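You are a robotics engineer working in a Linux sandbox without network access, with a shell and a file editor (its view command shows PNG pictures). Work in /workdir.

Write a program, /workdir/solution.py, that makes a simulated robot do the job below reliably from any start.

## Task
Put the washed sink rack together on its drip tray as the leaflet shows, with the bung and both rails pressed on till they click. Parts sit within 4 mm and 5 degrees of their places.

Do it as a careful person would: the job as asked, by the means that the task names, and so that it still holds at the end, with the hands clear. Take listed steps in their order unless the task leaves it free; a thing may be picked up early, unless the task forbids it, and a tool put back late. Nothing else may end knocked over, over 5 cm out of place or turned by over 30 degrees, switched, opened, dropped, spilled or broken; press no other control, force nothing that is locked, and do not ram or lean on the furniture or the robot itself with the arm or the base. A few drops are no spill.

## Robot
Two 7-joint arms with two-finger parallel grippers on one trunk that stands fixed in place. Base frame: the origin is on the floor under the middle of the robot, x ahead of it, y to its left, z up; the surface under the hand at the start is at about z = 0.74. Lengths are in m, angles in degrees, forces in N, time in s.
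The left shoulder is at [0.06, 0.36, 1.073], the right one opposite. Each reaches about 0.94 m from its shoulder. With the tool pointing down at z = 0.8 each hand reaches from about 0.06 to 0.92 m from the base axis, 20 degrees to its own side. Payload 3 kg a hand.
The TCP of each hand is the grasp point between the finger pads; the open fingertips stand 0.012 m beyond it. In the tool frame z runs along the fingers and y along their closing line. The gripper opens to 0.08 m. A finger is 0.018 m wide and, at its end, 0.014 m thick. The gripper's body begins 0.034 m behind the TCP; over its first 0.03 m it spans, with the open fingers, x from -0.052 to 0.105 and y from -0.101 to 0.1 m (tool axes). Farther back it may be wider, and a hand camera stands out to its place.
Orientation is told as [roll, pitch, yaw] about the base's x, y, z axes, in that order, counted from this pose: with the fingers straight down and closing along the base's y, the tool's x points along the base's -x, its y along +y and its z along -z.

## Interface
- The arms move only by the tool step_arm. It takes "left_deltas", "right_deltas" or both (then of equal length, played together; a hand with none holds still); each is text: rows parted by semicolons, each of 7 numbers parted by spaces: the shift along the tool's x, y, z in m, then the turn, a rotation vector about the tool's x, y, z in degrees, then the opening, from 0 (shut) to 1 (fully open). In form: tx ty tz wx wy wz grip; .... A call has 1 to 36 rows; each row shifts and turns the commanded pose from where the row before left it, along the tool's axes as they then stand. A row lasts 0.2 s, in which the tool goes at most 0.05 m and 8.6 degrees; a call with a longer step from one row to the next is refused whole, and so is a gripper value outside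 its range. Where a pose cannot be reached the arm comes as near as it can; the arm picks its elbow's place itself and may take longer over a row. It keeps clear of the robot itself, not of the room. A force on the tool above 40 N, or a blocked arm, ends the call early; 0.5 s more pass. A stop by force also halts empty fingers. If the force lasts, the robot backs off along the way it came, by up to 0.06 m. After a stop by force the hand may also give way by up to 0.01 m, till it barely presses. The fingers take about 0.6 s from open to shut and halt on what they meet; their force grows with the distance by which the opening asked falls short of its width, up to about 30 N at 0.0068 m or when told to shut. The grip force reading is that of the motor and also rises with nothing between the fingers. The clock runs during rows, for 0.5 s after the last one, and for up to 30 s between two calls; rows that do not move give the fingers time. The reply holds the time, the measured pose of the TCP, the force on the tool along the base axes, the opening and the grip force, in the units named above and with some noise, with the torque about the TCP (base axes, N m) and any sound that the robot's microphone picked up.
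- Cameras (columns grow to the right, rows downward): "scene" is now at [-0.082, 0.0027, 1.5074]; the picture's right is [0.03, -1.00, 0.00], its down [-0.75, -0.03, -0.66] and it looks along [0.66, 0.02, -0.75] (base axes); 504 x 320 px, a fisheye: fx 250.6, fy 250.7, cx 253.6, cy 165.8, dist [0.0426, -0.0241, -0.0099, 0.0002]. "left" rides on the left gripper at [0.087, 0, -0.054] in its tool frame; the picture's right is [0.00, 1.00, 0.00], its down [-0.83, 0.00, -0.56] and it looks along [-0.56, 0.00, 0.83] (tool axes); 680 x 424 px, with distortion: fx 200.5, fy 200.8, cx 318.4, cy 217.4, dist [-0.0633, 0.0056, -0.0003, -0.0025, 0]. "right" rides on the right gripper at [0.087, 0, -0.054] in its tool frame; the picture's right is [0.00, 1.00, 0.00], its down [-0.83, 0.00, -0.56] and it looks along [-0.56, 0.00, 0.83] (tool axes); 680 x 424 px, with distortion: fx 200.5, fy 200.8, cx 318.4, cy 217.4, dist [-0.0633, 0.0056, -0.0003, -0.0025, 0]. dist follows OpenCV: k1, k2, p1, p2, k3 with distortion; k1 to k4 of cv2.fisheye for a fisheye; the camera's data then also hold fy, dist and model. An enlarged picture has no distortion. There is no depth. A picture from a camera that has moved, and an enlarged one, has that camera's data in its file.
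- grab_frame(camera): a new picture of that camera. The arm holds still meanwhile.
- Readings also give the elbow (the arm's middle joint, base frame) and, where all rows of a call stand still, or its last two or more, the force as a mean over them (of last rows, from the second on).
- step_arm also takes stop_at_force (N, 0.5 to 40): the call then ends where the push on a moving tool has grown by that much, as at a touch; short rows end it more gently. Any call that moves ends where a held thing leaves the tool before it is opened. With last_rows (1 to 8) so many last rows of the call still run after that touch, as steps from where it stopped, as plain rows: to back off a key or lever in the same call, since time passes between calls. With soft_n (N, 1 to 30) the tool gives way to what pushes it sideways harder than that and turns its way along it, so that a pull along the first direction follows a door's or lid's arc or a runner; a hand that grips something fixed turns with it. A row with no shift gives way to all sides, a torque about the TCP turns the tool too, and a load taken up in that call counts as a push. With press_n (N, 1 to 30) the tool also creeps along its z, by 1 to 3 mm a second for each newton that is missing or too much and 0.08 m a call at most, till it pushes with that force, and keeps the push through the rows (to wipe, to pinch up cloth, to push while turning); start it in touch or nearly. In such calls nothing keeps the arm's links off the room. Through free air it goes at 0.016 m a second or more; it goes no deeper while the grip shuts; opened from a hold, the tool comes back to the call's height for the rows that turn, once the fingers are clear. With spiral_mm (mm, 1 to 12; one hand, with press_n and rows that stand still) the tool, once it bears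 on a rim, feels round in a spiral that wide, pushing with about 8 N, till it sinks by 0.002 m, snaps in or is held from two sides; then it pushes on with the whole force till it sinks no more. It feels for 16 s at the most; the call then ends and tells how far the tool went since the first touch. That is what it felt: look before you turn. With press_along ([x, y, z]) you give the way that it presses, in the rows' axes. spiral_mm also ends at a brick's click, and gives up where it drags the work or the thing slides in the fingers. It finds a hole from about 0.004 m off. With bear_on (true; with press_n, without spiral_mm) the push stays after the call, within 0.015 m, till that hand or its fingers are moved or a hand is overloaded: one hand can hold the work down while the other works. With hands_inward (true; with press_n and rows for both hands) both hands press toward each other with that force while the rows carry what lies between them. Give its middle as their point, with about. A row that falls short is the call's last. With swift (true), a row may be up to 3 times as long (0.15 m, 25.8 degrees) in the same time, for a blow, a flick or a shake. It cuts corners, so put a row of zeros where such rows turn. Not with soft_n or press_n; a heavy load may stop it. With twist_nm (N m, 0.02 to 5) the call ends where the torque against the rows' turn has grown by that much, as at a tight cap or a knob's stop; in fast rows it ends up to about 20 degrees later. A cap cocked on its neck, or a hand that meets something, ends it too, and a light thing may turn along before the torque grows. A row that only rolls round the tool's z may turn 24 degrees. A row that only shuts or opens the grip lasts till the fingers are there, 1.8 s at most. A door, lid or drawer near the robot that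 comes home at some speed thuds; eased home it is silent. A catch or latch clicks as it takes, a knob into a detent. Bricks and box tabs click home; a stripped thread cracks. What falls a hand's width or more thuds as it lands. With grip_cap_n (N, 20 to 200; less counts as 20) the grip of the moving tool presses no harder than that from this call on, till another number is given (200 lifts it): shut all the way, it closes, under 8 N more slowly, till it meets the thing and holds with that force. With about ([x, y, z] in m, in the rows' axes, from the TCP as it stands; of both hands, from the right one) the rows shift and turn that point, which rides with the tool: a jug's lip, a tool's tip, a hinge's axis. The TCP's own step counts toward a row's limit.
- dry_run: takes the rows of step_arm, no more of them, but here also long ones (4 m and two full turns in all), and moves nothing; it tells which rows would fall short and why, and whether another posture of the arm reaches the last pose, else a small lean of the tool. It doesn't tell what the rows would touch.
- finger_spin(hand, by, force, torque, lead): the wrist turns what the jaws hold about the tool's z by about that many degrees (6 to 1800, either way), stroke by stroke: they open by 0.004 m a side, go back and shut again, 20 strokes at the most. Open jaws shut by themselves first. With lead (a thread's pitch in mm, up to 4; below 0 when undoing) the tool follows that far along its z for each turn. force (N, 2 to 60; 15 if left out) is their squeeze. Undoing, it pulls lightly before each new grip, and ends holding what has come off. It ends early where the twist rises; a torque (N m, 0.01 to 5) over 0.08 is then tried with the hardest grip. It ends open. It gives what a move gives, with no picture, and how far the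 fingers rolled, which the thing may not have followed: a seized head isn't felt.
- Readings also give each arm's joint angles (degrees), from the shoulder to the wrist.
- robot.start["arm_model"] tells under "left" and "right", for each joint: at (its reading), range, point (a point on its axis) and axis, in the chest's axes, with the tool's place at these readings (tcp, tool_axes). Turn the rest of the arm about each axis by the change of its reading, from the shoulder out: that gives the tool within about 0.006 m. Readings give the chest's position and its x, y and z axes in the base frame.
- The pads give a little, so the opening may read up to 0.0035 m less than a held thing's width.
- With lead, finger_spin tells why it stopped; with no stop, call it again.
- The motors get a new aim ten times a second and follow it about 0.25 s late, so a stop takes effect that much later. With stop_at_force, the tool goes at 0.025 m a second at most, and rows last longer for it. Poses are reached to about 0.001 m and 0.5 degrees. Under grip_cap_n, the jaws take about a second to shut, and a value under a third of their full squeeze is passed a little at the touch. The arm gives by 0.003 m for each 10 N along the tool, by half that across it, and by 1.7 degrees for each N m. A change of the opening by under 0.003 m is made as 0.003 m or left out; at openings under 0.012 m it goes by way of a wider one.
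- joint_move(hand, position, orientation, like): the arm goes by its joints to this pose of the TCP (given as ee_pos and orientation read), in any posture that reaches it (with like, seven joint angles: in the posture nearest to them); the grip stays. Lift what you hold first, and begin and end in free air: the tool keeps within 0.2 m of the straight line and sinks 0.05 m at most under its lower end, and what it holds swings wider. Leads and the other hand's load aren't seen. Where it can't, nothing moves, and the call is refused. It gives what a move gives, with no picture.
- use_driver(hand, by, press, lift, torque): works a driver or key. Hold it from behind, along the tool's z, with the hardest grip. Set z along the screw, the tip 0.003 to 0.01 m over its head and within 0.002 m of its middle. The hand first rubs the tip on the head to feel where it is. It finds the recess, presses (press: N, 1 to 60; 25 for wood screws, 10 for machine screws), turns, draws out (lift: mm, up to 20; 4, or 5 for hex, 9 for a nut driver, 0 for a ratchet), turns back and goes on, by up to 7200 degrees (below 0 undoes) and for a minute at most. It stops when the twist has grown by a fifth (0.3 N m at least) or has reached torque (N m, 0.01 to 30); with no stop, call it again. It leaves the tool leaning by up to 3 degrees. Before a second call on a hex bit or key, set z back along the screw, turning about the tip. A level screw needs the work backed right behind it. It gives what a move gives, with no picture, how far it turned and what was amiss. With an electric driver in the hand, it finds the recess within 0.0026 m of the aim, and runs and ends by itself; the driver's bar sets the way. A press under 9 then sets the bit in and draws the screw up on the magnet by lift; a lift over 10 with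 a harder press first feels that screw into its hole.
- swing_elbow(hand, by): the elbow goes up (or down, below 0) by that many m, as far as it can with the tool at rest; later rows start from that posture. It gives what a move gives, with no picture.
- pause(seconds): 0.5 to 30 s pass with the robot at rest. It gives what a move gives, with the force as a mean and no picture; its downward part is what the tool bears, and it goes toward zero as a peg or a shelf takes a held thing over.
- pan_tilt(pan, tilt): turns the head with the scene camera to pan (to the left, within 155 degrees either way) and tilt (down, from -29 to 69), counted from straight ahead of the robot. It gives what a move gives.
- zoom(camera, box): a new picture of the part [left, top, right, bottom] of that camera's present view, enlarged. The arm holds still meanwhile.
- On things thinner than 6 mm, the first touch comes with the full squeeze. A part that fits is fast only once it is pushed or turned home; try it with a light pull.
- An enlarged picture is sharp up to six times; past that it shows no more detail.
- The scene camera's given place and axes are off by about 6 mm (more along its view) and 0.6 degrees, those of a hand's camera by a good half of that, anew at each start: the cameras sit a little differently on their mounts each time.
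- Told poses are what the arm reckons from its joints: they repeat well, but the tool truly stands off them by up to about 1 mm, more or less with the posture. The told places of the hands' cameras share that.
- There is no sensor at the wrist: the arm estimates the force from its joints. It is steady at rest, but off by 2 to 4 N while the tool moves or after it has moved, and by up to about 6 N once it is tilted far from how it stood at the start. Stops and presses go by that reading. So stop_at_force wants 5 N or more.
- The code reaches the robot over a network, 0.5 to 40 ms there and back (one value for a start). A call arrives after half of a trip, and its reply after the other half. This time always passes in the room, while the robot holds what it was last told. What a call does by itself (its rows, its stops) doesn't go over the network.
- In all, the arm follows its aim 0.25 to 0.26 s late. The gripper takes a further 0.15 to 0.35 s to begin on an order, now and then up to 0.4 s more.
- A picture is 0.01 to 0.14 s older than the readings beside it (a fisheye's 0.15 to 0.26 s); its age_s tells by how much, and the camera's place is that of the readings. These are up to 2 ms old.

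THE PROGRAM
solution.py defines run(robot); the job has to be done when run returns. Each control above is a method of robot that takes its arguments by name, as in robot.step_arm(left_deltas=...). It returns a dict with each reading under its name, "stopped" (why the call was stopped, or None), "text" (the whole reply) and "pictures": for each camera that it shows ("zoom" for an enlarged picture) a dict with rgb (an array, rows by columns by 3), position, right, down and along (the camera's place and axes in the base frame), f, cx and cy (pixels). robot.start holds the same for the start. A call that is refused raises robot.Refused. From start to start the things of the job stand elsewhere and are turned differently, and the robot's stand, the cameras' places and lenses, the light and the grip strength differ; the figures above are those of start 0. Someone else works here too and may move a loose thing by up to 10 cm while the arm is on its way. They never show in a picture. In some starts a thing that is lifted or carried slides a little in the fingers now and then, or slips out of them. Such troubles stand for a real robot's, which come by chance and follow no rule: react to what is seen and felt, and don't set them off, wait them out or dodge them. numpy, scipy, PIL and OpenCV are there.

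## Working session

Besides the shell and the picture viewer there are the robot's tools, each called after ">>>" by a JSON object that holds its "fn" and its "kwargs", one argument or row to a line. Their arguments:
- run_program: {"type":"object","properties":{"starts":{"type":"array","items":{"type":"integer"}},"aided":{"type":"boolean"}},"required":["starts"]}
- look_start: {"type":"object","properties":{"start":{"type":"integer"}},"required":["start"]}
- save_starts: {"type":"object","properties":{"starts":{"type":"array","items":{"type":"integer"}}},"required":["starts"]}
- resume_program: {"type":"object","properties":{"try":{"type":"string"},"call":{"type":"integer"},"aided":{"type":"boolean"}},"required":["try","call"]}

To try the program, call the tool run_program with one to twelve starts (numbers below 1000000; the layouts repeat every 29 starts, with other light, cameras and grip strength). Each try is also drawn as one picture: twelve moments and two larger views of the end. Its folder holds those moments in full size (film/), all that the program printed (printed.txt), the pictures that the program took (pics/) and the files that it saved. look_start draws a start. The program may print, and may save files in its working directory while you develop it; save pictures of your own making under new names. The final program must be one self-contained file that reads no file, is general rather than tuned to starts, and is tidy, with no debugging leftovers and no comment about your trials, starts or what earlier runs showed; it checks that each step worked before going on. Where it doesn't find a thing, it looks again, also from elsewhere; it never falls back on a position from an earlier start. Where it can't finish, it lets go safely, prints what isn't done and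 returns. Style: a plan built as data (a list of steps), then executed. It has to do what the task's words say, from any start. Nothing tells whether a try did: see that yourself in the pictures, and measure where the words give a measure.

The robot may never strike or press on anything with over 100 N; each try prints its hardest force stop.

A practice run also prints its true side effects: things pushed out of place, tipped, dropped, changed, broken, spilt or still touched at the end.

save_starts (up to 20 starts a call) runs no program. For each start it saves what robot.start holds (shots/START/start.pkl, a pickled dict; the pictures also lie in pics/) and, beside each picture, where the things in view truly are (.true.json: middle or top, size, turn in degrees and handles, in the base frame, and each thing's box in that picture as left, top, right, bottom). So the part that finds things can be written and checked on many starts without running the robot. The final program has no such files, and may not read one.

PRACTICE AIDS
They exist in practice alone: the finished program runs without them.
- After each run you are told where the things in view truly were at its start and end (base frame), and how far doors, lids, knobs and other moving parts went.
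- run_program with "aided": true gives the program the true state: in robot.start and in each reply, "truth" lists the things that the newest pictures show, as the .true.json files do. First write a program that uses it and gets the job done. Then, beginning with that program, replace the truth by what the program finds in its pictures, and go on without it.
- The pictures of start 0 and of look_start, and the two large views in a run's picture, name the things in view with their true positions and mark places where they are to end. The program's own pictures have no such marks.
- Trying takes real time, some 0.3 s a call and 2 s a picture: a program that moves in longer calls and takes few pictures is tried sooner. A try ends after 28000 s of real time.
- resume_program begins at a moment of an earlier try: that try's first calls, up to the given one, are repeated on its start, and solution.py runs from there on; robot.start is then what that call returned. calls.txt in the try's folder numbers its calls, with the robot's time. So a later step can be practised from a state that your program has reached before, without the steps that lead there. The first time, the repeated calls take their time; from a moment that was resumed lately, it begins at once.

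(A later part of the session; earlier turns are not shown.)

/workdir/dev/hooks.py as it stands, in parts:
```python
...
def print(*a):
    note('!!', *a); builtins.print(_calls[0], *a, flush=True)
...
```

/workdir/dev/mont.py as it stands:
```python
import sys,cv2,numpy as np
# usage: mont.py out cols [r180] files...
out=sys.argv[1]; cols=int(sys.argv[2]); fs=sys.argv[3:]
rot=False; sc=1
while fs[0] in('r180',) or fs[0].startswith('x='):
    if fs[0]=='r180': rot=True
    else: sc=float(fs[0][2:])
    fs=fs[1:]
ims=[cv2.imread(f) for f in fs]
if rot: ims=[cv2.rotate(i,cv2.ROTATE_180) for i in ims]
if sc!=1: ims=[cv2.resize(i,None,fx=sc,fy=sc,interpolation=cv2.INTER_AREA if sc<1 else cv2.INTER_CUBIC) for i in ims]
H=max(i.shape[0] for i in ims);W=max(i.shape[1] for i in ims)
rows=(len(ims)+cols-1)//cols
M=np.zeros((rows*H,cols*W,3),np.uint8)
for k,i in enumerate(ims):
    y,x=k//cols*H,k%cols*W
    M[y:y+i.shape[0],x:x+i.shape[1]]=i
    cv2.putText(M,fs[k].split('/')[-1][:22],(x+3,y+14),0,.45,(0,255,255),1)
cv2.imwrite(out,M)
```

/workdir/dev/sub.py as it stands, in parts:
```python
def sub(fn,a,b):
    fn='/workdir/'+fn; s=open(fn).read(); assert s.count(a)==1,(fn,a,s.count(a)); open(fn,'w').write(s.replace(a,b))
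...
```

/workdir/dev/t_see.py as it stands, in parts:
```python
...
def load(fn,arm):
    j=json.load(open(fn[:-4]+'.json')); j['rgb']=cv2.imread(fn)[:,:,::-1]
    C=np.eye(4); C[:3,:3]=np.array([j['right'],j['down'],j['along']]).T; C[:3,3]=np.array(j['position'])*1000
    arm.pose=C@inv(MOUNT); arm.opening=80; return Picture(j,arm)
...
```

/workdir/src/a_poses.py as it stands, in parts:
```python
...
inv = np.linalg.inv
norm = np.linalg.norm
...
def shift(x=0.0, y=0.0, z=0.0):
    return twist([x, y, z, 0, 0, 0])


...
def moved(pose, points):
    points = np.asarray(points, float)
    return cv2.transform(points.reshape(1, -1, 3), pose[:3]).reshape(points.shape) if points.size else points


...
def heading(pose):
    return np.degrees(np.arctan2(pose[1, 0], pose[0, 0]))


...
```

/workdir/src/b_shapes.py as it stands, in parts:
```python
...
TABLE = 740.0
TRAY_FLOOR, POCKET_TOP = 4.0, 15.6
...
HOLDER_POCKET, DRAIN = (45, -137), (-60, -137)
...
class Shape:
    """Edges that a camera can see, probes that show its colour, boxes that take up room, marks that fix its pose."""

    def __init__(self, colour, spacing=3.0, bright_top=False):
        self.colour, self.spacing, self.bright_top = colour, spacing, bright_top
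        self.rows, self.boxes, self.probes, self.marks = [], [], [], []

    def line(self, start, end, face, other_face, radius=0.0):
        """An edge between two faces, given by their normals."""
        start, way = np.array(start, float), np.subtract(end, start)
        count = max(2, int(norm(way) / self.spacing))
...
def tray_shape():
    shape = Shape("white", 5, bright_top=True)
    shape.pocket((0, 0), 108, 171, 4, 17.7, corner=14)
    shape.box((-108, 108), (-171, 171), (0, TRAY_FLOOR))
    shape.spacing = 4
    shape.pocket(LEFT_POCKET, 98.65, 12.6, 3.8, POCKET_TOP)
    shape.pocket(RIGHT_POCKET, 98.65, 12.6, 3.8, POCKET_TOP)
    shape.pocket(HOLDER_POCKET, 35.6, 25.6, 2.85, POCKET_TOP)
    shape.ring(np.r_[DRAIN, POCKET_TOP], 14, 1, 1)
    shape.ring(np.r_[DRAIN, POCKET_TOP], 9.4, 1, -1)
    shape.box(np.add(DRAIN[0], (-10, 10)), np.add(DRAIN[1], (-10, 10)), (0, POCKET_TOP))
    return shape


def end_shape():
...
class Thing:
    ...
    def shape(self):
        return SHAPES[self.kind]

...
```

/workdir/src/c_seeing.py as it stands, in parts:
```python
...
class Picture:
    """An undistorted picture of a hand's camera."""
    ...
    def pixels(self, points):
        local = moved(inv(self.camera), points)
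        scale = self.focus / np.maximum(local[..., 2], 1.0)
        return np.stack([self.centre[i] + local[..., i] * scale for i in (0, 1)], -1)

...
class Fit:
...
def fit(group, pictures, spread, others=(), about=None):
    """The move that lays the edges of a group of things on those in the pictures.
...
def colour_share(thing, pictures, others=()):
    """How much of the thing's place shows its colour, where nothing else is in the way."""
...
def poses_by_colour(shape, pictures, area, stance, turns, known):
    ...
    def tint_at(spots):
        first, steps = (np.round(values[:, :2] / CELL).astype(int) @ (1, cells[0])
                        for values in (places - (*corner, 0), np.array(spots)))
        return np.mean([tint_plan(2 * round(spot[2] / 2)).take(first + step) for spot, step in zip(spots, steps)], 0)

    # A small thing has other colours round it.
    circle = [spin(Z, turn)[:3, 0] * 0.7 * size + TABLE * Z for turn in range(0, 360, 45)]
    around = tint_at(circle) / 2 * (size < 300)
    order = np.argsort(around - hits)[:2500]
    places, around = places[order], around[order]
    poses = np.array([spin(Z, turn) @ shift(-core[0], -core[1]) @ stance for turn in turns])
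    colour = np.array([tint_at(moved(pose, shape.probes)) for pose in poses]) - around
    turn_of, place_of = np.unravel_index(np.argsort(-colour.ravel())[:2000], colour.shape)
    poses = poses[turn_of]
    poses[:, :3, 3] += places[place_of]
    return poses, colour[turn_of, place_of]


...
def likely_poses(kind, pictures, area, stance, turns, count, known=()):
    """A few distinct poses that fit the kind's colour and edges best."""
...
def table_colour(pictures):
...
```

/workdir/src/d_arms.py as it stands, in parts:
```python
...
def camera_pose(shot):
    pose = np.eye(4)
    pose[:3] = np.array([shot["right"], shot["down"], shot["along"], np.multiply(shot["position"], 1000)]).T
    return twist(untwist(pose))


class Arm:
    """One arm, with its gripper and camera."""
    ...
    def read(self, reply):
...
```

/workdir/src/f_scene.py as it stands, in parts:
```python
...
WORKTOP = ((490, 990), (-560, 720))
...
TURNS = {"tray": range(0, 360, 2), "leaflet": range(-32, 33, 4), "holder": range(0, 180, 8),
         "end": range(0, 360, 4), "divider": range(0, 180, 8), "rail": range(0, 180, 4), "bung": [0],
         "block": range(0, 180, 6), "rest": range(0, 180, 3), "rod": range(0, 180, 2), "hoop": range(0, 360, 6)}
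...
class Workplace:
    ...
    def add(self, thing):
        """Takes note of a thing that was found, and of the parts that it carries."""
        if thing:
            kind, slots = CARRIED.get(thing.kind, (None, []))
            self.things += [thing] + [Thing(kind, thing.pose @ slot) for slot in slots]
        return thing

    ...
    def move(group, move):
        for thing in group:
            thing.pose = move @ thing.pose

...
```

View /workdir/runs/048_start5127/film.png

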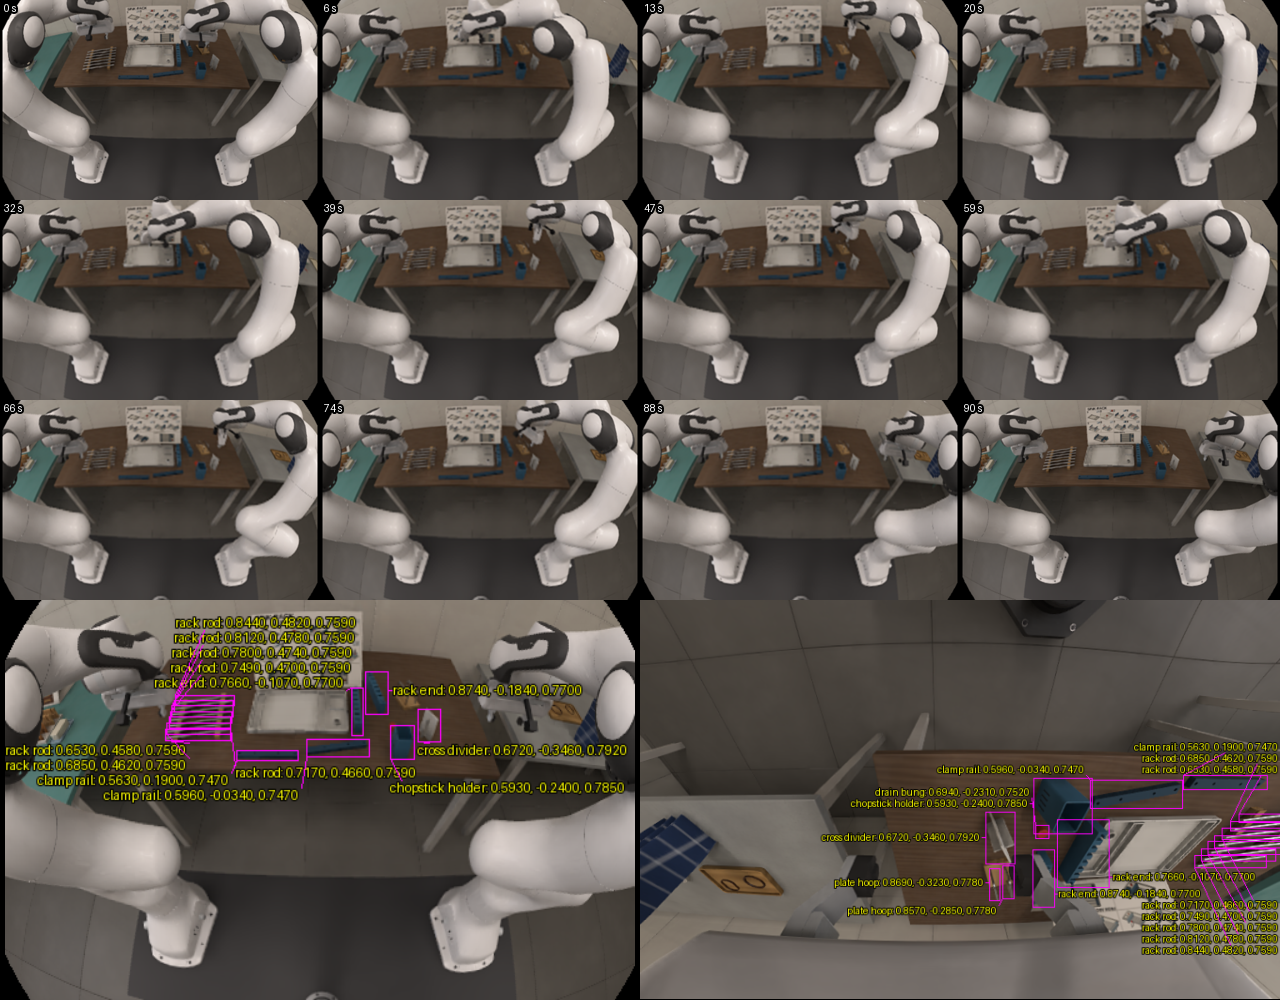

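```bash
cd /workdir && P=runs/048_start5127/pics; Q=runs/047_start23/pics; python3 dev/mont.py /tmp/m.jpg 3 r180 x=0.75 $P/004_zoom.png $P/006_zoom.png $P/009_zoom.png $P/011_zoom.png $P/014_zoom.png $P/016_zoom.png $Q/004_zoom.png $Q/006_zoom.png $Q/016_zoom.png; cat $P/004_zoom.json; echo; cat $Q/004_zoom.json; echo; cat $P/000_right.json; echo; cat $Q/000_right.json
```

```text
{"position": [0.6063, 0.0127, 0.9958], "right": [-0.4241, 0.9056, 0.0045], "down": [0.6513, 0.3015, 0.6963], "along": [0.6293, 0.2982, -0.7177], "f": 260.6, "cx": 331.2, "cy": 302.2, "age_s": 0.034}
{"position": [0.6058, 0.0119, 0.9956], "right": [-0.4227, 0.9062, 0.0039], "down": [0.6501, 0.3002, 0.698], "along": [0.6313, 0.2975, -0.7162], "f": 260.6, "cx": 331.2, "cy": 302.2, "age_s": 0.117}
{"position": [0.5254, -0.1827, 1.0344], "right": [0.0019, 1.0, 0.0013], "down": [0.8274, -0.0023, 0.5616], "along": [0.5616, -0.0, -0.8274], "f": 200.5, "cx": 318.4, "cy": 217.4, "fy": 200.8, "dist": [-0.0633, 0.0056, -0.0003, -0.0025, 0], "model": "radial", "age_s": 0.044}
{"position": [0.4816, -0.2541, 1.1081], "right": [0.0009, 1.0, 0.0006], "down": [0.8267, -0.0011, 0.5627], "along": [0.5627, -0.0, -0.8267], "f": 200.5, "cx": 318.4, "cy": 217.4, "fy": 200.8, "dist": [-0.0633, 0.0056, -0.0003, -0.0025, 0], "model": "radial", "age_s": 0.096}
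```

View /tmp/m.jpg

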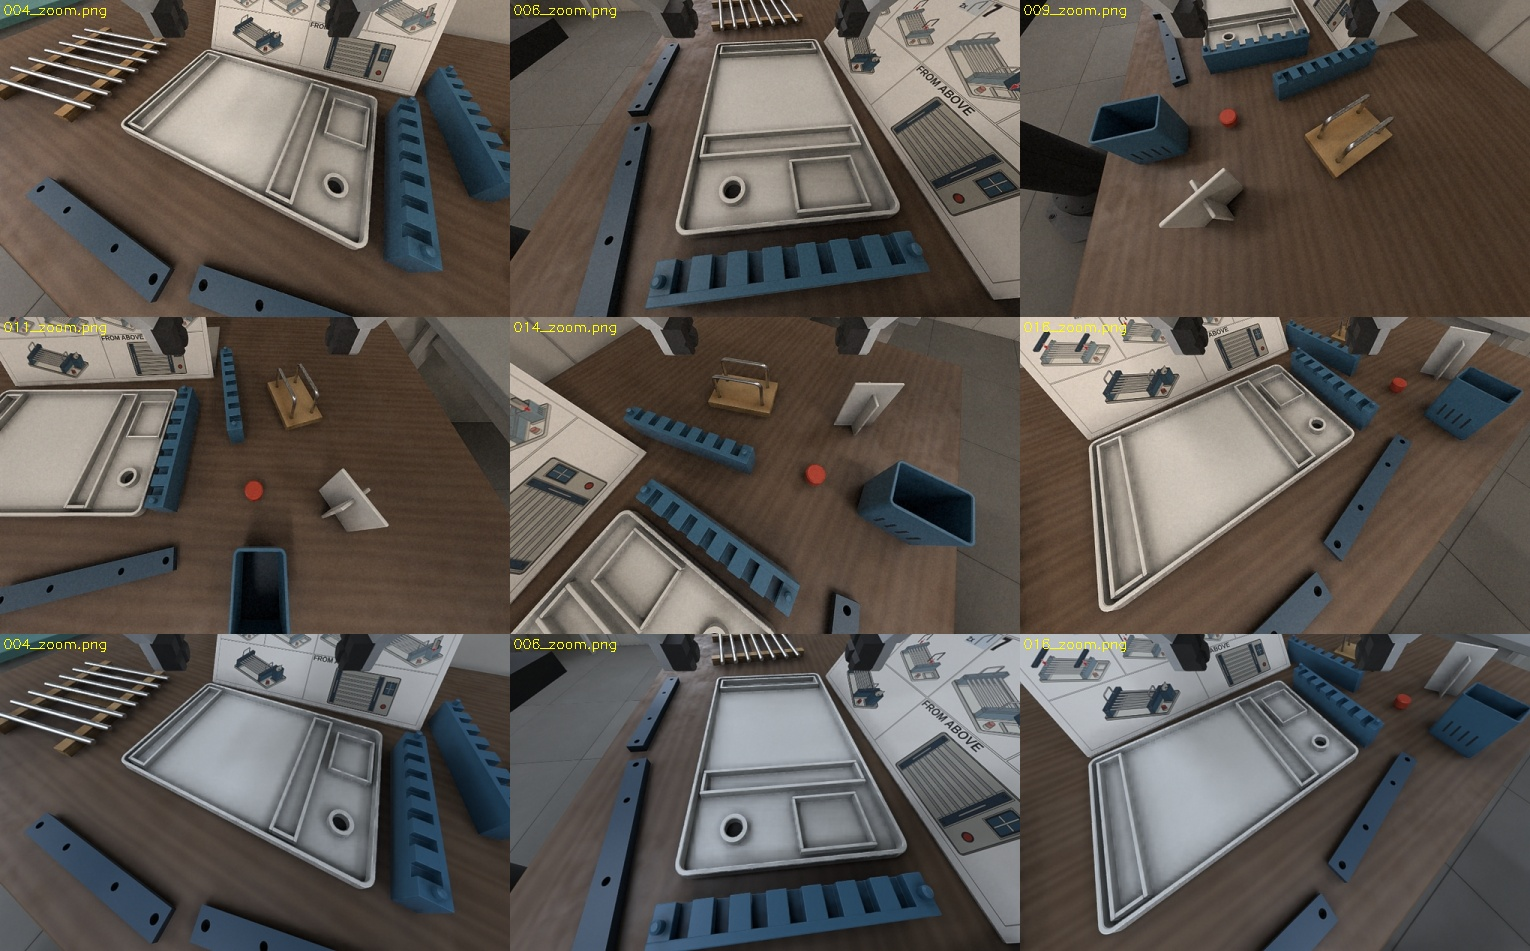

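>>> {"fn": "save_starts", "kwargs": {
  "starts": [5127]
}}

```text
shots/5127: start.pkl, pics/000_scene.true.json, pics/000_right.true.json, pics/000_left.true.json
```

```bash
cd /workdir && cat >> dev/off.py <<'EOF'
def raw_pic(fn,arm):
    j=json.load(open(fn[:-4]+'.json')); j['rgb']=cv2.imread(fn)[:,:,::-1]
    arm.pose=camera_pose(j)@inv(arm.told_mount); return Picture(j,arm)
def raw_arms(s):
    class R: start=pickle.load(open(f'/workdir/shots/{s}/start.pkl','rb'))
    return {h:Arm(R,h) for h in('right','left')}
def zooms(run): return sorted(glob.glob(f'/workdir/runs/{run}/pics/*_zoom.png'))
EOF
cat > /tmp/a.py <<'EOF'
exec(open('/workdir/dev/off.py').read())
arm=raw_arms(5127)['right']
pics=[raw_pic(f,arm) for f in zooms('048_start5127')[:6]]
arm.table_colour=table_colour(pics); print(arm.table_colour)
for i,p in enumerate(pics):
    if i in (2,3,4): continue
    for pose in likely_poses('tray',[p],WORKTOP,shift(z=TABLE),TURNS['tray'],10,[])[:5]:
        f=fit([Thing('tray',pose)],[p],np.array([4,4,3,.4,.4,2]),[]); t=Thing('tray',f.move@pose)
        print(i,pose[:3,3],round(heading(pose)),'->',t.pose[:3,3],round(heading(t.pose),1),round(f.support,2),f.count,round(colour_share(t,[p]),2))
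    logs=np.log((p.rgb+6)/(arm.table_colour+6))
    u,v=p.pixels(np.array([776,130,744.])).astype(int); l=logs[v-10:v+10,u-10:u+10].mean((0,1)); print('tray cold',l[2]-l[0],'light',l[1])
EOF
python3 /tmp/a.py
```

```text
[78.77 61.49 48.16]
0 [835.43 148.27 740.  ] 90 -> [838.1  147.7  739.95] 89.9 0.3 1012 0.93
0 [835.43 118.27 740.  ] 90 -> [830.16 119.84 740.94] 90.0 0.29 1012 0.89
0 [835.82 155.03 740.  ] 92 -> [838.18 147.78 739.98] 90.0 0.3 1012 0.93
0 [1006.15  198.31  740.  ] 110 -> [1008.18  196.69  742.79] 109.6 0.16 859 0.98
0 [836.19 161.8  740.  ] 94 -> [830.41 159.46 738.9 ] 90.0 0.25 1012 0.83
tray cold 0.33850622 light 1.0354427
1 [841.82 119.03 740.  ] 92 -> [838.2  116.16 738.77] 90.0 0.26 1012 0.96
1 [827.59  97.4  740.  ] 82 -> [831.37  99.57 741.01] 82.7 0.12 1012 0.94
1 [835.43 112.27 740.  ] 90 -> [828.59 116.45 738.23] 90.0 0.28 1012 0.89
1 [819.63 117.81 740.  ] 104 -> [815.93 116.52 739.67] 103.2 0.1 1011 0.87
1 [835.82  95.03 740.  ] 92 -> [831.62 103.03 746.09] 89.8 0.24 1012 0.9
tray cold 0.34074718 light 0.96327394
5 [800.1  103.91 740.  ] -6 -> [801.77 100.76 731.91] -0.0 0.54 1012 0.87
5 [835.43 148.27 740.  ] 90 -> [838.74 149.03 741.53] 90.0 0.29 993 1.0
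5 [841.01 153.53 740.  ] 88 -> [838.76 149.06 741.44] 90.0 0.29 995 1.0
5 [835.43 124.27 740.  ] 90 -> [838.87 121.27 741.56] 90.0 0.3 977 0.96
5 [835.43  64.27 740.  ] 90 -> [839.32  65.9  740.22] 90.1 0.19 980 1.0
tray cold 0.33879173 light 1.0129503
```

```bash
cd /workdir && grep -n -v "step_arm$\|zoom$" runs/048_start25/calls.txt | head; cat runs/048_start25/printed.txt; grep -n "def poses_by_colour" -A36 src/c_seeing.py | head -5; cat dev/build.py; cat dev/sub.py; ls dev; du -sh runs; df -h /workdir | tail -1
```

```text
365:365 714.5 s joint_move
The rack is together.
295:def poses_by_colour(shape, pictures, area, stance, turns, known):
296-    """The poses in `area` (x range, y range) where the pictures show the shape's colour, with their scores."""
297-    size, (low, high) = 2 * shape.radius, np.transpose(area)
298-    corner, cells = low - size, tuple(int(count) for count in (high - low + 2 * size) / CELL + 2)
299-    axes = [np.arange(*limits, 4.0 if size < 400 else 6.0) for limits in area]
import sys,glob,base64,zlib,re
# usage: build.py final | build.py LAST [state.pkl] [extra.py]
def source(dev):
    out=[]
    for l in ''.join(open(f).read() for f in sorted(glob.glob('/workdir/src/*.py'))).split('\n'):
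        if l.endswith('#dev') and not dev or l.endswith('#final') and dev: continue
        out.append(re.sub(r'  #(dev|final)$','',l))
    return '\n'.join(out)
if __name__=='__main__':
    a=sys.argv[1:]; parts=[source(a[0]!='final')]
    if a[0]!='final':
        st=[x for x in a if x.endswith('.pkl')]
        parts+=[open('/workdir/dev/hooks.py').read(),'LAST = %d\nSTATE = %r\n'%(int(a[0]),base64.b64encode(zlib.compress(open(st[0],'rb').read())).decode() if st else '')]
        parts+=[open(x).read() for x in a if x.endswith('.py')]
    open('/workdir/solution.py','w').write(''.join(parts))
def sub(fn,a,b):
    fn='/workdir/'+fn; s=open(fn).read(); assert s.count(a)==1,(fn,a,s.count(a)); open(fn,'w').write(s.replace(a,b))
def cut(fn,a,b,new):
    fn='/workdir/'+fn; s=open(fn).read(); i=s.index(a); j=s.index(b,i) if b else len(s); open(fn,'w').write(s[:i]+new+s[j:])
base.py
build.py
cam.py
drops.py
fall.py
fit0.pkl
fit0.py
fit1.pkl
fit1.py
geo.py
hooks.py
joints.py
mont.py
off.py
ortho.py
raw.py
slides.py
stat.py
sub.py
summ.py
sumry.py
t_cal.py
t_cal2.py
t_det.py
t_div.py
t_div2.py
t_drag.py
t_dropview.py
t_end.py
t_fall.py
t_fall2.py
t_fallen62.py
t_fallplan.py
t_feas.py
t_hand.py
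t_hoopfall.py
t_hoopfall2.py
t_hope.py
t_lines.py
t_meet.py
t_mem.py
t_plan.py
t_rodfall.py
t_see.py
t_steel.py
t_survey.py
t_take.py
t_top.py
t_v.py
x_dropdata.py
x_droptest.py
x_jam.py
x_slidetest.py
x_survey.py
xbase.py
6.1G	runs
/dev/vda        252G  7.7G   74G  10% /
```

```bash
cd /workdir && cat dev/hooks.py; echo ------; cat dev/x_survey.py; echo ------; cat dev/t_survey.py; echo -----; grep -h "40 N\|above 40\|stopped in" runs/04[0-5]_*/replies.txt | grep -v "left the tool" | cut -c1-60 | sed 's/[0-9]\+/N/g' | sort | uniq -c | sort -rn | head
```

```text
# ======================= development hooks =======================
import pickle, base64, time, zlib, builtins, traceback
np.set_printoptions(precision=1, suppress=True, linewidth=200)
_calls = [0]; _shown = [0]
def note(*a):
    with open('notes.txt', 'a') as o: builtins.print(_calls[0], *[round(float(x), 2) if isinstance(x, (float, np.floating)) else x for x in a], file=o)
def print(*a):
    note('!!', *a); builtins.print(_calls[0], *a, flush=True)
def show(pic, things, tag=''):
    im = np.clip(pic.rgb, 0, 255).astype(np.uint8)[:, :, ::-1].copy()
    for t in things:
        P, _, _ = model_edges(t, pic, things)
        for u, v in pic.pixels(P): cv2.circle(im, (int(u * 8), int(v * 8)), 5, (0, 255, 0), -1, cv2.LINE_AA, 3)
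    cv2.imwrite('o_%03d%s.jpg' % (_calls[0], tag), cv2.rotate(im, cv2.ROTATE_180))
    pickle.dump([(t.kind, t.pose) for t in things], open('t_%03d%s.pkl' % (_calls[0], tag), 'wb'))
_look = Arm.look
def _spy_look(a, *x, **k):
    pic = _look(a, *x, **k)
    pickle.dump(dict(pose=a.pose, opening=a.opening, mount=a.mount, told_mount=a.told_mount, zoom=a.zoom, table_colour=a.table_colour, side=a.side), open('p_%03d.pkl' % _calls[0], 'wb'))
    return pic
Arm.look = _spy_look
class _Spy:
    def __init__(s, r): s._r = r; s.start = r.start; s.Refused = r.Refused
    def __getattr__(s, n):
        f = getattr(s._r, n)
        def g(**k):
            _calls[0] += 1
            r = f(**k)
            with open('replies.txt', 'a') as o: o.write('%d %s %s\n   %s\n' % (_calls[0], n, {a: (b if len(str(b)) < 60 else '%d rows' % len(str(b).split(';'))) for a, b in k.items()}, r['text'].replace('\n', ' ')))
            for h in re.findall('heard:.*', r['text']): note('  ', h)
            if r.get('stopped') and 'stop_at_force' not in k: note('STOPPED', r['stopped'][:200])
            return r
        return g
def _dump(job, i):
    st = dict(i=i, calls=_calls[0], things=[(t.kind, t.pose) for t in job.things], placed={n: job.things.index(t) for n, t in job.placed.items()},
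              active=job.active and job.active.side, arms={s: {k: v for k, v in vars(a).items() if k not in ('robot', 'lens')} for s, a in job.arms.items()},
              lens={s: {k: v for k, v in a.lens.items() if k != 'rgb'} for s, a in job.arms.items()},
              dropped=[job.things.index(t) for t in job.dropped if t in job.things], begun=job.things.index(job.begun) if job.begun in job.things else None)
    pickle.dump(st, open('state_%02d_call%d.pkl' % (i, _calls[0]), 'wb'))
def _load(robot, st):
    job = Job.__new__(Job); job.robot = robot; job.arms = {}; job.load = None
    for s, d in st['arms'].items():
        a = Arm.__new__(Arm); vars(a).update(d); a.robot = robot; a.easy_joints = d.get('easy_joints', [0, -10, 0, 130, 0, 60, 0]); a.joints = d.get('joints', a.easy_joints); a.lens = st['lens'][s]; job.arms[s] = a
    job.things = [Thing(k, p) for k, p in st['things']]; job.placed = {n: job.things[i] for n, i in st['placed'].items()}
    job.active = job.arms.get(st['active']); job.confirmed = []; job.dropped = {job.things[i] for i in st.get('dropped', [])}; job.begun = None if st.get('begun') is None else job.things[st['begun']]; _calls[0] = st['calls']
    return job
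def run(robot):
    robot = _Spy(robot); t0 = time.time()
    try:
        if STATE:
            st = pickle.loads(zlib.decompress(base64.b64decode(STATE))); job = _load(robot, st); first = st['i']
        else:
            job = Job(robot); job.survey(); first = 0
        for i in range(first, LAST):
            _dump(job, i); note('==', PLAN[i].name); job.do(PLAN[i])
        _dump(job, LAST)
        if LAST == len(PLAN): job.withdraw()
    except Exception:
        print(traceback.format_exc()[-700:])
    print('real', round(time.time() - t0), 'placed', len(job.placed) - 1)
------

import pickle
VIEWS={'right':[((730,70,740),290,25,10),((760,20,740),270,85,12),((740,-240,740),330,0,0),((760,-290,740),300,75,0),((760,-220,740),300,-60,0),((700,50,740),300,-35,6)],
 'left':[((760,130,740),290,-25,8),((770,200,740),280,-85,5),((760,450,740),330,0,0),((700,140,740),300,45,6)]}
def run(robot):
    np.set_printoptions(precision=1,suppress=True)
    arms={s:Arm(robot,s) for s in('left','right')}
    park=lambda a:a.go(tool_pose((480,470*a.sign,1020),0),pace=45)
    park(arms['left']); log=[]; creep=[]
    for s in('right','left'):
        a=arms[s]
        for v in VIEWS[s]:
            p=a.view(*v); a.go(p,pace=45); p0=a.pose; pic=a.look(); a.read(robot.pause(seconds=.5))
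            creep.append(norm((a.pose-p0)[:3,3])); log.append((s,p0,a.pose))
        park(a)
    print(np.array(creep))
    pickle.dump(log,open('log.pkl','wb'))
------
exec(open('/workdir/dev/off.py').read())
LOG=[]
def note(*a): LOG.append(a)
for run in sys.argv[1:]:
    s,arms,pics=survey_of(run); t0=time.time(); LOG.clear()
    for side in ('right','left'):
        arm=arms[side]; P=pics[side]; arm.table_colour=table_colour(P)
        for i,p in enumerate(P):
            tray=search('tray',[p],[])
            if tray: break
        tray.pose = shift(z=TABLE - tray.pose[2, 3]) @ upright_at(tray.pose)
        assert any(calibrate(arm,tray,P)<1.5 for k in range(4))
    t1=time.time(); known=[tray]; T=truth(s%29); out=[]; worst=[0,0]; n0=len(LOG); sup=1
    for k in STOCK:
        t=search(k,pics['right']+pics['left'],known)
        if not t: out.append('MISSED '+k); continue
        sup=min(sup,LOG[-1][-2])
        kk,slots=CARRIED.get(k,(None,[])); new=[t]+[Thing(kk,t.pose@x) for x in slots]; known+=new
        for t in new:
            c=[u for u in T if u.kind==t.kind]
            if c:
                u=min(c,key=lambda u:norm(u.pose[:2,3]-t.pose[:2,3])); d=norm(u.pose[:2,3]-t.pose[:2,3]); m=360 if t.kind=='end' else 180
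                a=abs((heading(u.pose)-heading(t.pose)+m/2)%m-m/2)*(t.kind!='bung')
                if d>4 or a>3: out.append('%s %.0f %.0f'%(t.kind,d,a))
                else: worst=np.maximum(worst,[d,a])
    print(run,'%.0f+%.0fs'%(t1-t0,time.time()-t1),'extra rounds',len(LOG)-n0-10,'sup',sup,worst,out,flush=True)
-----
    194    t: N.N left_ee_pos: [N.N, N.N, N.N] left_orien
     57    t: N.N left_ee_pos: [N.N, N.N, N.N] left_orient
     54    t: N.N left_ee_pos: [N.N, N.N, N.N] left_orienta
     13    t: N.N left_ee_pos: [N.N, -N.N, N.N] left_orie
      8    t: N.N left_ee_pos: [N.N, N.N, N.N] left_orientat
      6    t: N.N left_ee_pos: [N.N, -N.N, N.N] left_orien
      2    t: N.N left_ee_pos: [N.N, N.N, N.N] left_orientatio
      2    t: N.N left_ee_pos: [N.N, -N.N, N.N] left_orient
      1    t: N.N left_ee_pos: [N.N, N.N, N.N] left_orientati
      1    t: N.N left_ee_pos: [N.N, N.N, N.N] left_orie
```

```bash
cd /workdir && python3 - <<'EOF'
exec(open('/workdir/dev/sub.py').read())
sub('src/b_shapes.py','''    """Edges that a camera can see, probes that show its colour, boxes that take up room, marks that fix its pose."""
''','''    """Edges that a camera can see, boxes that take up room, and marks that fix its pose.

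    Its probes show its colour, and the points of its margin don't.
    """
''')
sub('src/b_shapes.py','self.rows, self.boxes, self.probes, self.marks = [], [], [], []','self.rows, self.boxes, self.marks, self.probes, self.margin = [], [], [], [], []')
sub('src/b_shapes.py','''np.add(DRAIN[1], (-10, 10)), (0, POCKET_TOP))
''','''np.add(DRAIN[1], (-10, 10)), (0, POCKET_TOP))
    for side, share in itertools.product((1, -1), np.linspace(-0.8, 0.8, 5)):
        shape.margin += [(side * 126, share * 175, 9), (share * 112, side * 189, 9)]
''')
sub('src/c_seeing.py','''    order = np.argsort(around - hits)[:2500]
''','''    order = np.argsort(around - hits)[:2500 if size < 400 else None]
''')
sub('src/c_seeing.py','''    turn_of, place_of = np.unravel_index(''','''    if shape.margin:
        colour -= [tint_at(moved(pose, shape.margin)) for pose in poses]
    turn_of, place_of = np.unravel_index(''')
EOF
python3 /tmp/a.py
cat > dev/t_tray.py <<'EOF'
exec(open('/workdir/dev/off.py').read())
def note(*a): pass
# per picture: rank of the true tray among the candidates, and its support
for run in sys.argv[1:]:
    arms=raw_arms(5127); Zs=zooms(run); out=[]; t0=time.time()
    for side,idx,use in (('right',range(6),(0,1,5)),('left',range(6,10),(0,1,3))):
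        if run.startswith('048_start5127') and side=='left': continue
        arm=arms[side]; P=[raw_pic(Zs[i],arm) for i in idx]; arm.table_colour=table_colour(P)
        for i in use:
            p=P[i]; best=None
            for r,pose in enumerate(likely_poses('tray',[p],WORKTOP,shift(z=TABLE),TURNS['tray'],10,[])):
                if norm(pose[:2,3]-(776,98))<16 and abs(heading(pose))<6:
                    f=fit([Thing('tray',pose)],[p],np.array([4,4,3,.4,.4,2]),[])
                    if not best or f.support>best[1]+.03: best=(r,f.support)
            out.append('%d:%.2f'%best if best else '------')
    print(run,*out,'%.0fs'%(time.time()-t0),flush=True)
EOF
python3 dev/t_tray.py 048_start5127 048_start25 048_start26 047_start23 046_start94 046_start91
```

```text
[78.77 61.49 48.16]
0 [772.27 102.57 740.  ] 0 -> [776.91 104.28 732.5 ] 0.0 0.88 1012 0.94
0 [777.53 102.99 740.  ] -2 -> [776.93 104.29 732.48] 0.0 0.88 1012 0.94
0 [779.03 102.18 740.  ] 2 -> [776.93 104.28 732.47] 0.1 0.88 1012 0.94
0 [767.8  101.81 740.  ] 4 -> [776.89 104.29 732.5 ] 0.1 0.88 1012 0.94
0 [770.81 109.44 740.  ] -4 -> [776.9 104.3 732.5] 0.0 0.88 1012 0.94
tray cold 0.33850622 light 1.0354427
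1 [772.27 102.57 740.  ] 0 -> [772.65 104.87 732.6 ] 0.0 0.83 1012 0.83
1 [777.53 102.99 740.  ] -2 -> [772.67 104.87 732.6 ] 0.0 0.83 1012 0.83
1 [767.03  96.18 740.  ] 2 -> [772.64 104.85 732.61] 0.0 0.83 1012 0.83
1 [773.8  101.81 740.  ] 4 -> [772.65 104.87 732.59] 0.0 0.83 1012 0.83
1 [770.81 103.44 740.  ] -4 -> [772.66 104.87 732.59] 0.0 0.83 1012 0.83
tray cold 0.34074718 light 0.96327394
5 [772.27 102.57 740.  ] 0 -> [777.87 100.68 731.98] 0.0 0.88 1012 0.96
5 [777.53 102.99 740.  ] -2 -> [777.88 100.68 731.97] 0.0 0.88 1012 0.96
5 [779.03 102.18 740.  ] 2 -> [777.88 100.68 731.97] 0.0 0.88 1012 0.96
5 [767.03 108.18 740.  ] 2 -> [777.85 100.68 731.99] 0.0 0.88 1012 0.96
5 [770.81 103.44 740.  ] -4 -> [777.86 100.69 731.98] 0.0 0.88 1012 0.96
tray cold 0.33879173 light 1.0129503
048_start5127 0:0.88 0:0.83 0:0.88 3s
048_start25 0:0.89 0:0.84 0:0.90 0:0.75 0:0.78 0:0.71 7s
048_start26 0:0.86 0:0.83 0:0.88 0:0.84 0:0.87 0:0.79 6s
047_start23 0:0.86 0:0.83 0:0.87 0:0.85 0:0.88 0:0.80 7s
046_start94 0:0.88 0:0.85 0:0.89 0:0.66 0:0.70 0:0.63 7s
046_start91 0:0.87 0:0.83 0:0.88 0:0.81 0:0.85 0:0.77 6s
```

```bash
cd /workdir && ls shots | tr '\n' ' '; python3 dev/mont.py /tmp/m.jpg 3 r180 x=0.75 runs/048_start5127/pics/000_right.png runs/047_start23/pics/000_right.png runs/046_start94/pics/000_left.png runs/046_start94/pics/019_zoom.png runs/046_start94/pics/021_zoom.png runs/048_start25/pics/021_zoom.png
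```

```text
0 1 10 11 12 13 14 15 16 17 18 19 2 3 4 5 5127 6 7 8 9 [ WARN:0@0.049] global loadsave.cpp:275 findDecoder imread_('runs/046_start94/pics/019_zoom.png'): can't open/read file: check file path/integrity
[ WARN:0@0.049] global loadsave.cpp:275 findDecoder imread_('runs/046_start94/pics/021_zoom.png'): can't open/read file: check file path/integrity
[ WARN:0@0.049] global loadsave.cpp:275 findDecoder imread_('runs/048_start25/pics/021_zoom.png'): can't open/read file: check file path/integrity
Traceback (most recent call last):
  File "/workdir/dev/mont.py", line 11, in <module>
    if sc!=1: ims=[cv2.resize(i,None,fx=sc,fy=sc,interpolation=cv2.INTER_AREA if sc<1 else cv2.INTER_CUBIC) for i in ims]
                   ~~~~~~~~~~^^^^^^^^^^^^^^^^^^^^^^^^^^^^^^^^^^^^^^^^^^^^^^^^^^^^^^^^^^^^^^^^^^^^^^^^^^^^^^
cv2.error: OpenCV(4.12.0) /io/opencv/modules/imgproc/src/resize.cpp:4208: error: (-215:Assertion failed) !ssize.empty() in function 'resize'
```

View /tmp/m.jpg

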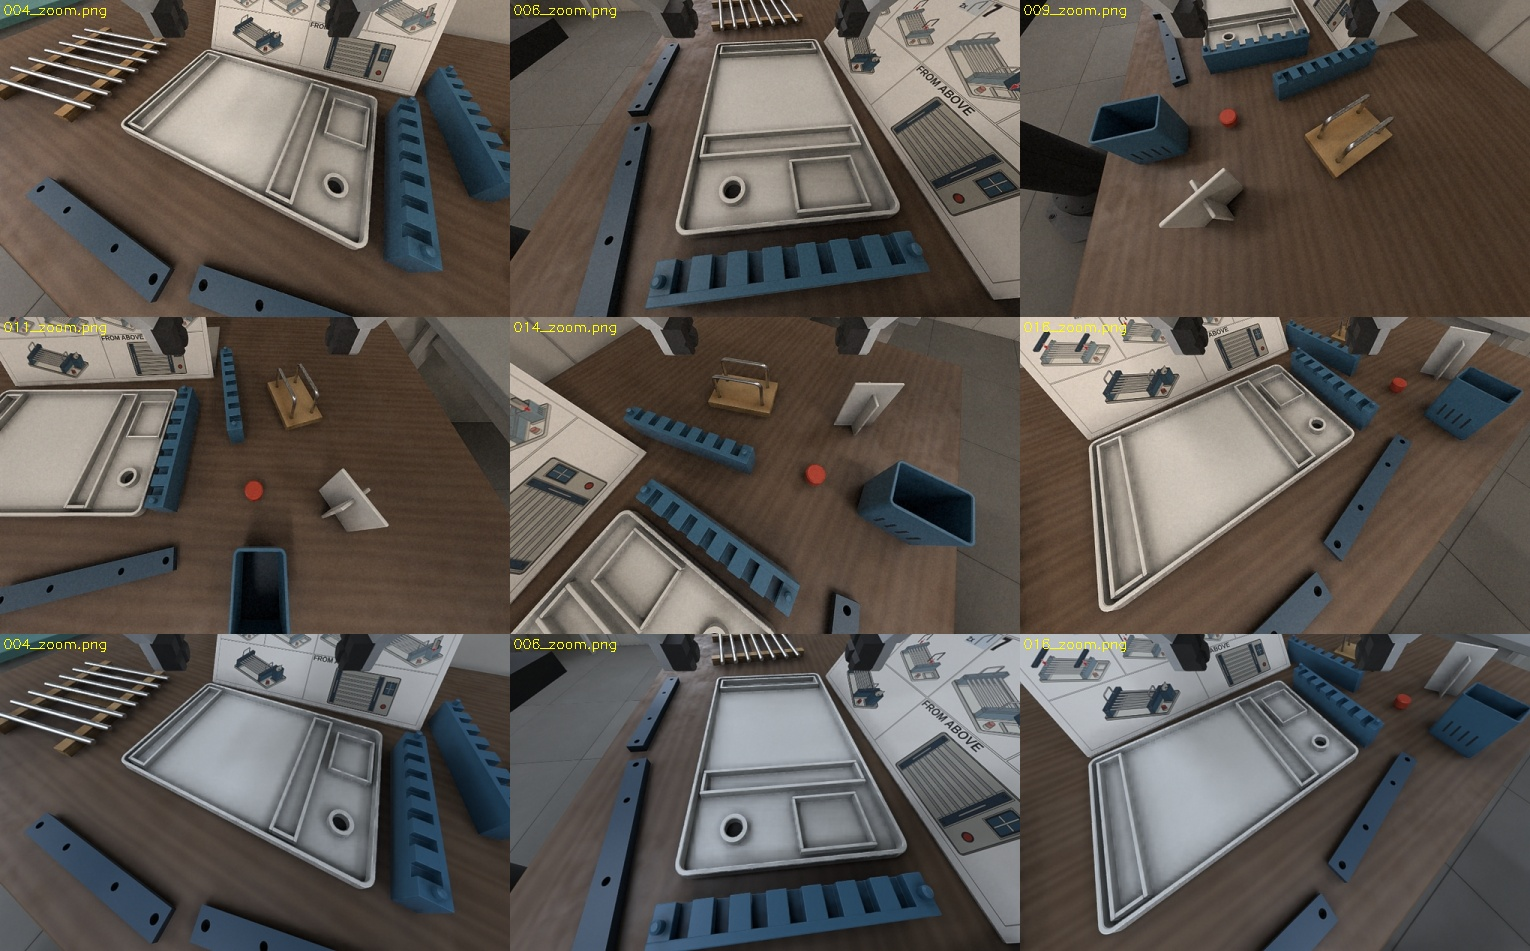

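>>> {"fn": "save_starts", "kwargs": {
  "starts": [1001,1002,1003,1004,1005,1006,1007,1008,1009,1010,1011,1012,1013,1014,1015,1016,1017,1018,1019,1020]
}}

```text
shots/1001: start.pkl, pics/000_scene.true.json, pics/000_right.true.json, pics/000_left.true.json
shots/1002: start.pkl, pics/000_scene.true.json, pics/000_right.true.json, pics/000_left.true.json
shots/1003: start.pkl, pics/000_scene.true.json, pics/000_right.true.json, pics/000_left.true.json
shots/1004: start.pkl, pics/000_scene.true.json, pics/000_right.true.json, pics/000_left.true.json
shots/1005: start.pkl, pics/000_scene.true.json, pics/000_right.true.json, pics/000_left.true.json
shots/1006: start.pkl, pics/000_scene.true.json, pics/000_right.true.json, pics/000_left.true.json
shots/1007: start.pkl, pics/000_scene.true.json, pics/000_right.true.json, pics/000_left.true.json
shots/1008: start.pkl, pics/000_scene.true.json, pics/000_right.true.json, pics/000_left.true.json
shots/1009: start.pkl, pics/000_scene.true.json, pics/000_right.true.json, pics/000_left.true.json
shots/1010: start.pkl, pics/000_scene.true.json, pics/000_right.true.json, pics/000_left.true.json
shots/1011: start.pkl, pics/000_scene.true.json, pics/000_right.true.json, pics/000_left.true.json
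shots/1012: start.pkl, pics/000_scene.true.json, pics/000_right.true.json, pics/000_left.true.json
shots/1013: start.pkl, pics/000_scene.true.json, pics/000_right.true.json, pics/000_left.true.json
shots/1014: start.pkl, pics/000_scene.true.json, pics/000_right.true.json, pics/000_left.true.json
shots/1015: start.pkl, pics/000_scene.true.json, pics/000_right.true.json, pics/000_left.true.json
shots/1016: start.pkl, pics/000_scene.true.json, pics/000_right.true.json, pics/000_left.true.json
shots/1017: start.pkl, pics/000_scene.true.json, pics/000_right.true.json, pics/000_left.true.json
shots/1018: start.pkl, pics/000_scene.true.json, pics/000_right.true.json, pics/000_left.true.json
shots/1019: start.pkl, pics/000_scene.true.json, pics/000_right.true.json, pics/000_left.true.json
shots/1020: start.pkl, pics/000_scene.true.json, pics/000_right.true.json, pics/000_left.true.json
```

>>> {"fn": "save_starts", "kwargs": {
  "starts": [20021,20022,20023,20024,20025,20026,20027,20028,20029,20030,20031,20032,20033,20034,20035,20036,20037,20038,20039,20040]
}}

```text
shots/20021: start.pkl, pics/000_scene.true.json, pics/000_right.true.json, pics/000_left.true.json
shots/20022: start.pkl, pics/000_scene.true.json, pics/000_right.true.json, pics/000_left.true.json
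shots/20023: start.pkl, pics/000_scene.true.json, pics/000_right.true.json, pics/000_left.true.json
shots/20024: start.pkl, pics/000_scene.true.json, pics/000_right.true.json, pics/000_left.true.json
shots/20025: start.pkl, pics/000_scene.true.json, pics/000_right.true.json, pics/000_left.true.json
shots/20026: start.pkl, pics/000_scene.true.json, pics/000_right.true.json, pics/000_left.true.json
shots/20027: start.pkl, pics/000_scene.true.json, pics/000_right.true.json, pics/000_left.true.json
shots/20028: start.pkl, pics/000_scene.true.json, pics/000_right.true.json, pics/000_left.true.json
shots/20029: start.pkl, pics/000_scene.true.json, pics/000_right.true.json, pics/000_left.true.json
shots/20030: start.pkl, pics/000_scene.true.json, pics/000_right.true.json, pics/000_left.true.json
shots/20031: start.pkl, pics/000_scene.true.json, pics/000_right.true.json, pics/000_left.true.json
shots/20032: start.pkl, pics/000_scene.true.json, pics/000_right.true.json, pics/000_left.true.json
shots/20033: start.pkl, pics/000_scene.true.json, pics/000_right.true.json, pics/000_left.true.json
shots/20034: start.pkl, pics/000_scene.true.json, pics/000_right.true.json, pics/000_left.true.json
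shots/20035: start.pkl, pics/000_scene.true.json, pics/000_right.true.json, pics/000_left.true.json
shots/20036: start.pkl, pics/000_scene.true.json, pics/000_right.true.json, pics/000_left.true.json
shots/20037: start.pkl, pics/000_scene.true.json, pics/000_right.true.json, pics/000_left.true.json
shots/20038: start.pkl, pics/000_scene.true.json, pics/000_right.true.json, pics/000_left.true.json
shots/20039: start.pkl, pics/000_scene.true.json, pics/000_right.true.json, pics/000_left.true.json
shots/20040: start.pkl, pics/000_scene.true.json, pics/000_right.true.json, pics/000_left.true.json
```

>>> {"fn": "save_starts", "kwargs": {
  "starts": [300041,300042,300043,300044,300045,300046,300047,300048,300049,300050,300051,300052,300053,300054,300055,300056,300057,300058,300059,300060]
}}

```text
shots/300041: start.pkl, pics/000_scene.true.json, pics/000_right.true.json, pics/000_left.true.json
shots/300042: start.pkl, pics/000_scene.true.json, pics/000_right.true.json, pics/000_left.true.json
shots/300043: start.pkl, pics/000_scene.true.json, pics/000_right.true.json, pics/000_left.true.json
shots/300044: start.pkl, pics/000_scene.true.json, pics/000_right.true.json, pics/000_left.true.json
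shots/300045: start.pkl, pics/000_scene.true.json, pics/000_right.true.json, pics/000_left.true.json
shots/300046: start.pkl, pics/000_scene.true.json, pics/000_right.true.json, pics/000_left.true.json
shots/300047: start.pkl, pics/000_scene.true.json, pics/000_right.true.json, pics/000_left.true.json
shots/300048: start.pkl, pics/000_scene.true.json, pics/000_right.true.json, pics/000_left.true.json
shots/300049: start.pkl, pics/000_scene.true.json, pics/000_right.true.json, pics/000_left.true.json
shots/300050: start.pkl, pics/000_scene.true.json, pics/000_right.true.json, pics/000_left.true.json
shots/300051: start.pkl, pics/000_scene.true.json, pics/000_right.true.json, pics/000_left.true.json
shots/300052: start.pkl, pics/000_scene.true.json, pics/000_right.true.json, pics/000_left.true.json
shots/300053: start.pkl, pics/000_scene.true.json, pics/000_right.true.json, pics/000_left.true.json
shots/300054: start.pkl, pics/000_scene.true.json, pics/000_right.true.json, pics/000_left.true.json
shots/300055: start.pkl, pics/000_scene.true.json, pics/000_right.true.json, pics/000_left.true.json
shots/300056: start.pkl, pics/000_scene.true.json, pics/000_right.true.json, pics/000_left.true.json
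shots/300057: start.pkl, pics/000_scene.true.json, pics/000_right.true.json, pics/000_left.true.json
shots/300058: start.pkl, pics/000_scene.true.json, pics/000_right.true.json, pics/000_left.true.json
shots/300059: start.pkl, pics/000_scene.true.json, pics/000_right.true.json, pics/000_left.true.json
shots/300060: start.pkl, pics/000_scene.true.json, pics/000_right.true.json, pics/000_left.true.json
```

```bash
cd /workdir; python3 dev/mont.py /tmp/m.jpg 4 r180 x=0.56 runs/048_start5127/pics/000_right.png runs/046_start94/pics/000_left.png $(for s in 1001 1002 1003 1004 1005 1006 1007 1008 1009 1010 20021 20022 300041 300042; do echo shots/$s/pics/000_right.png; done)
```

```text
(no output)
```

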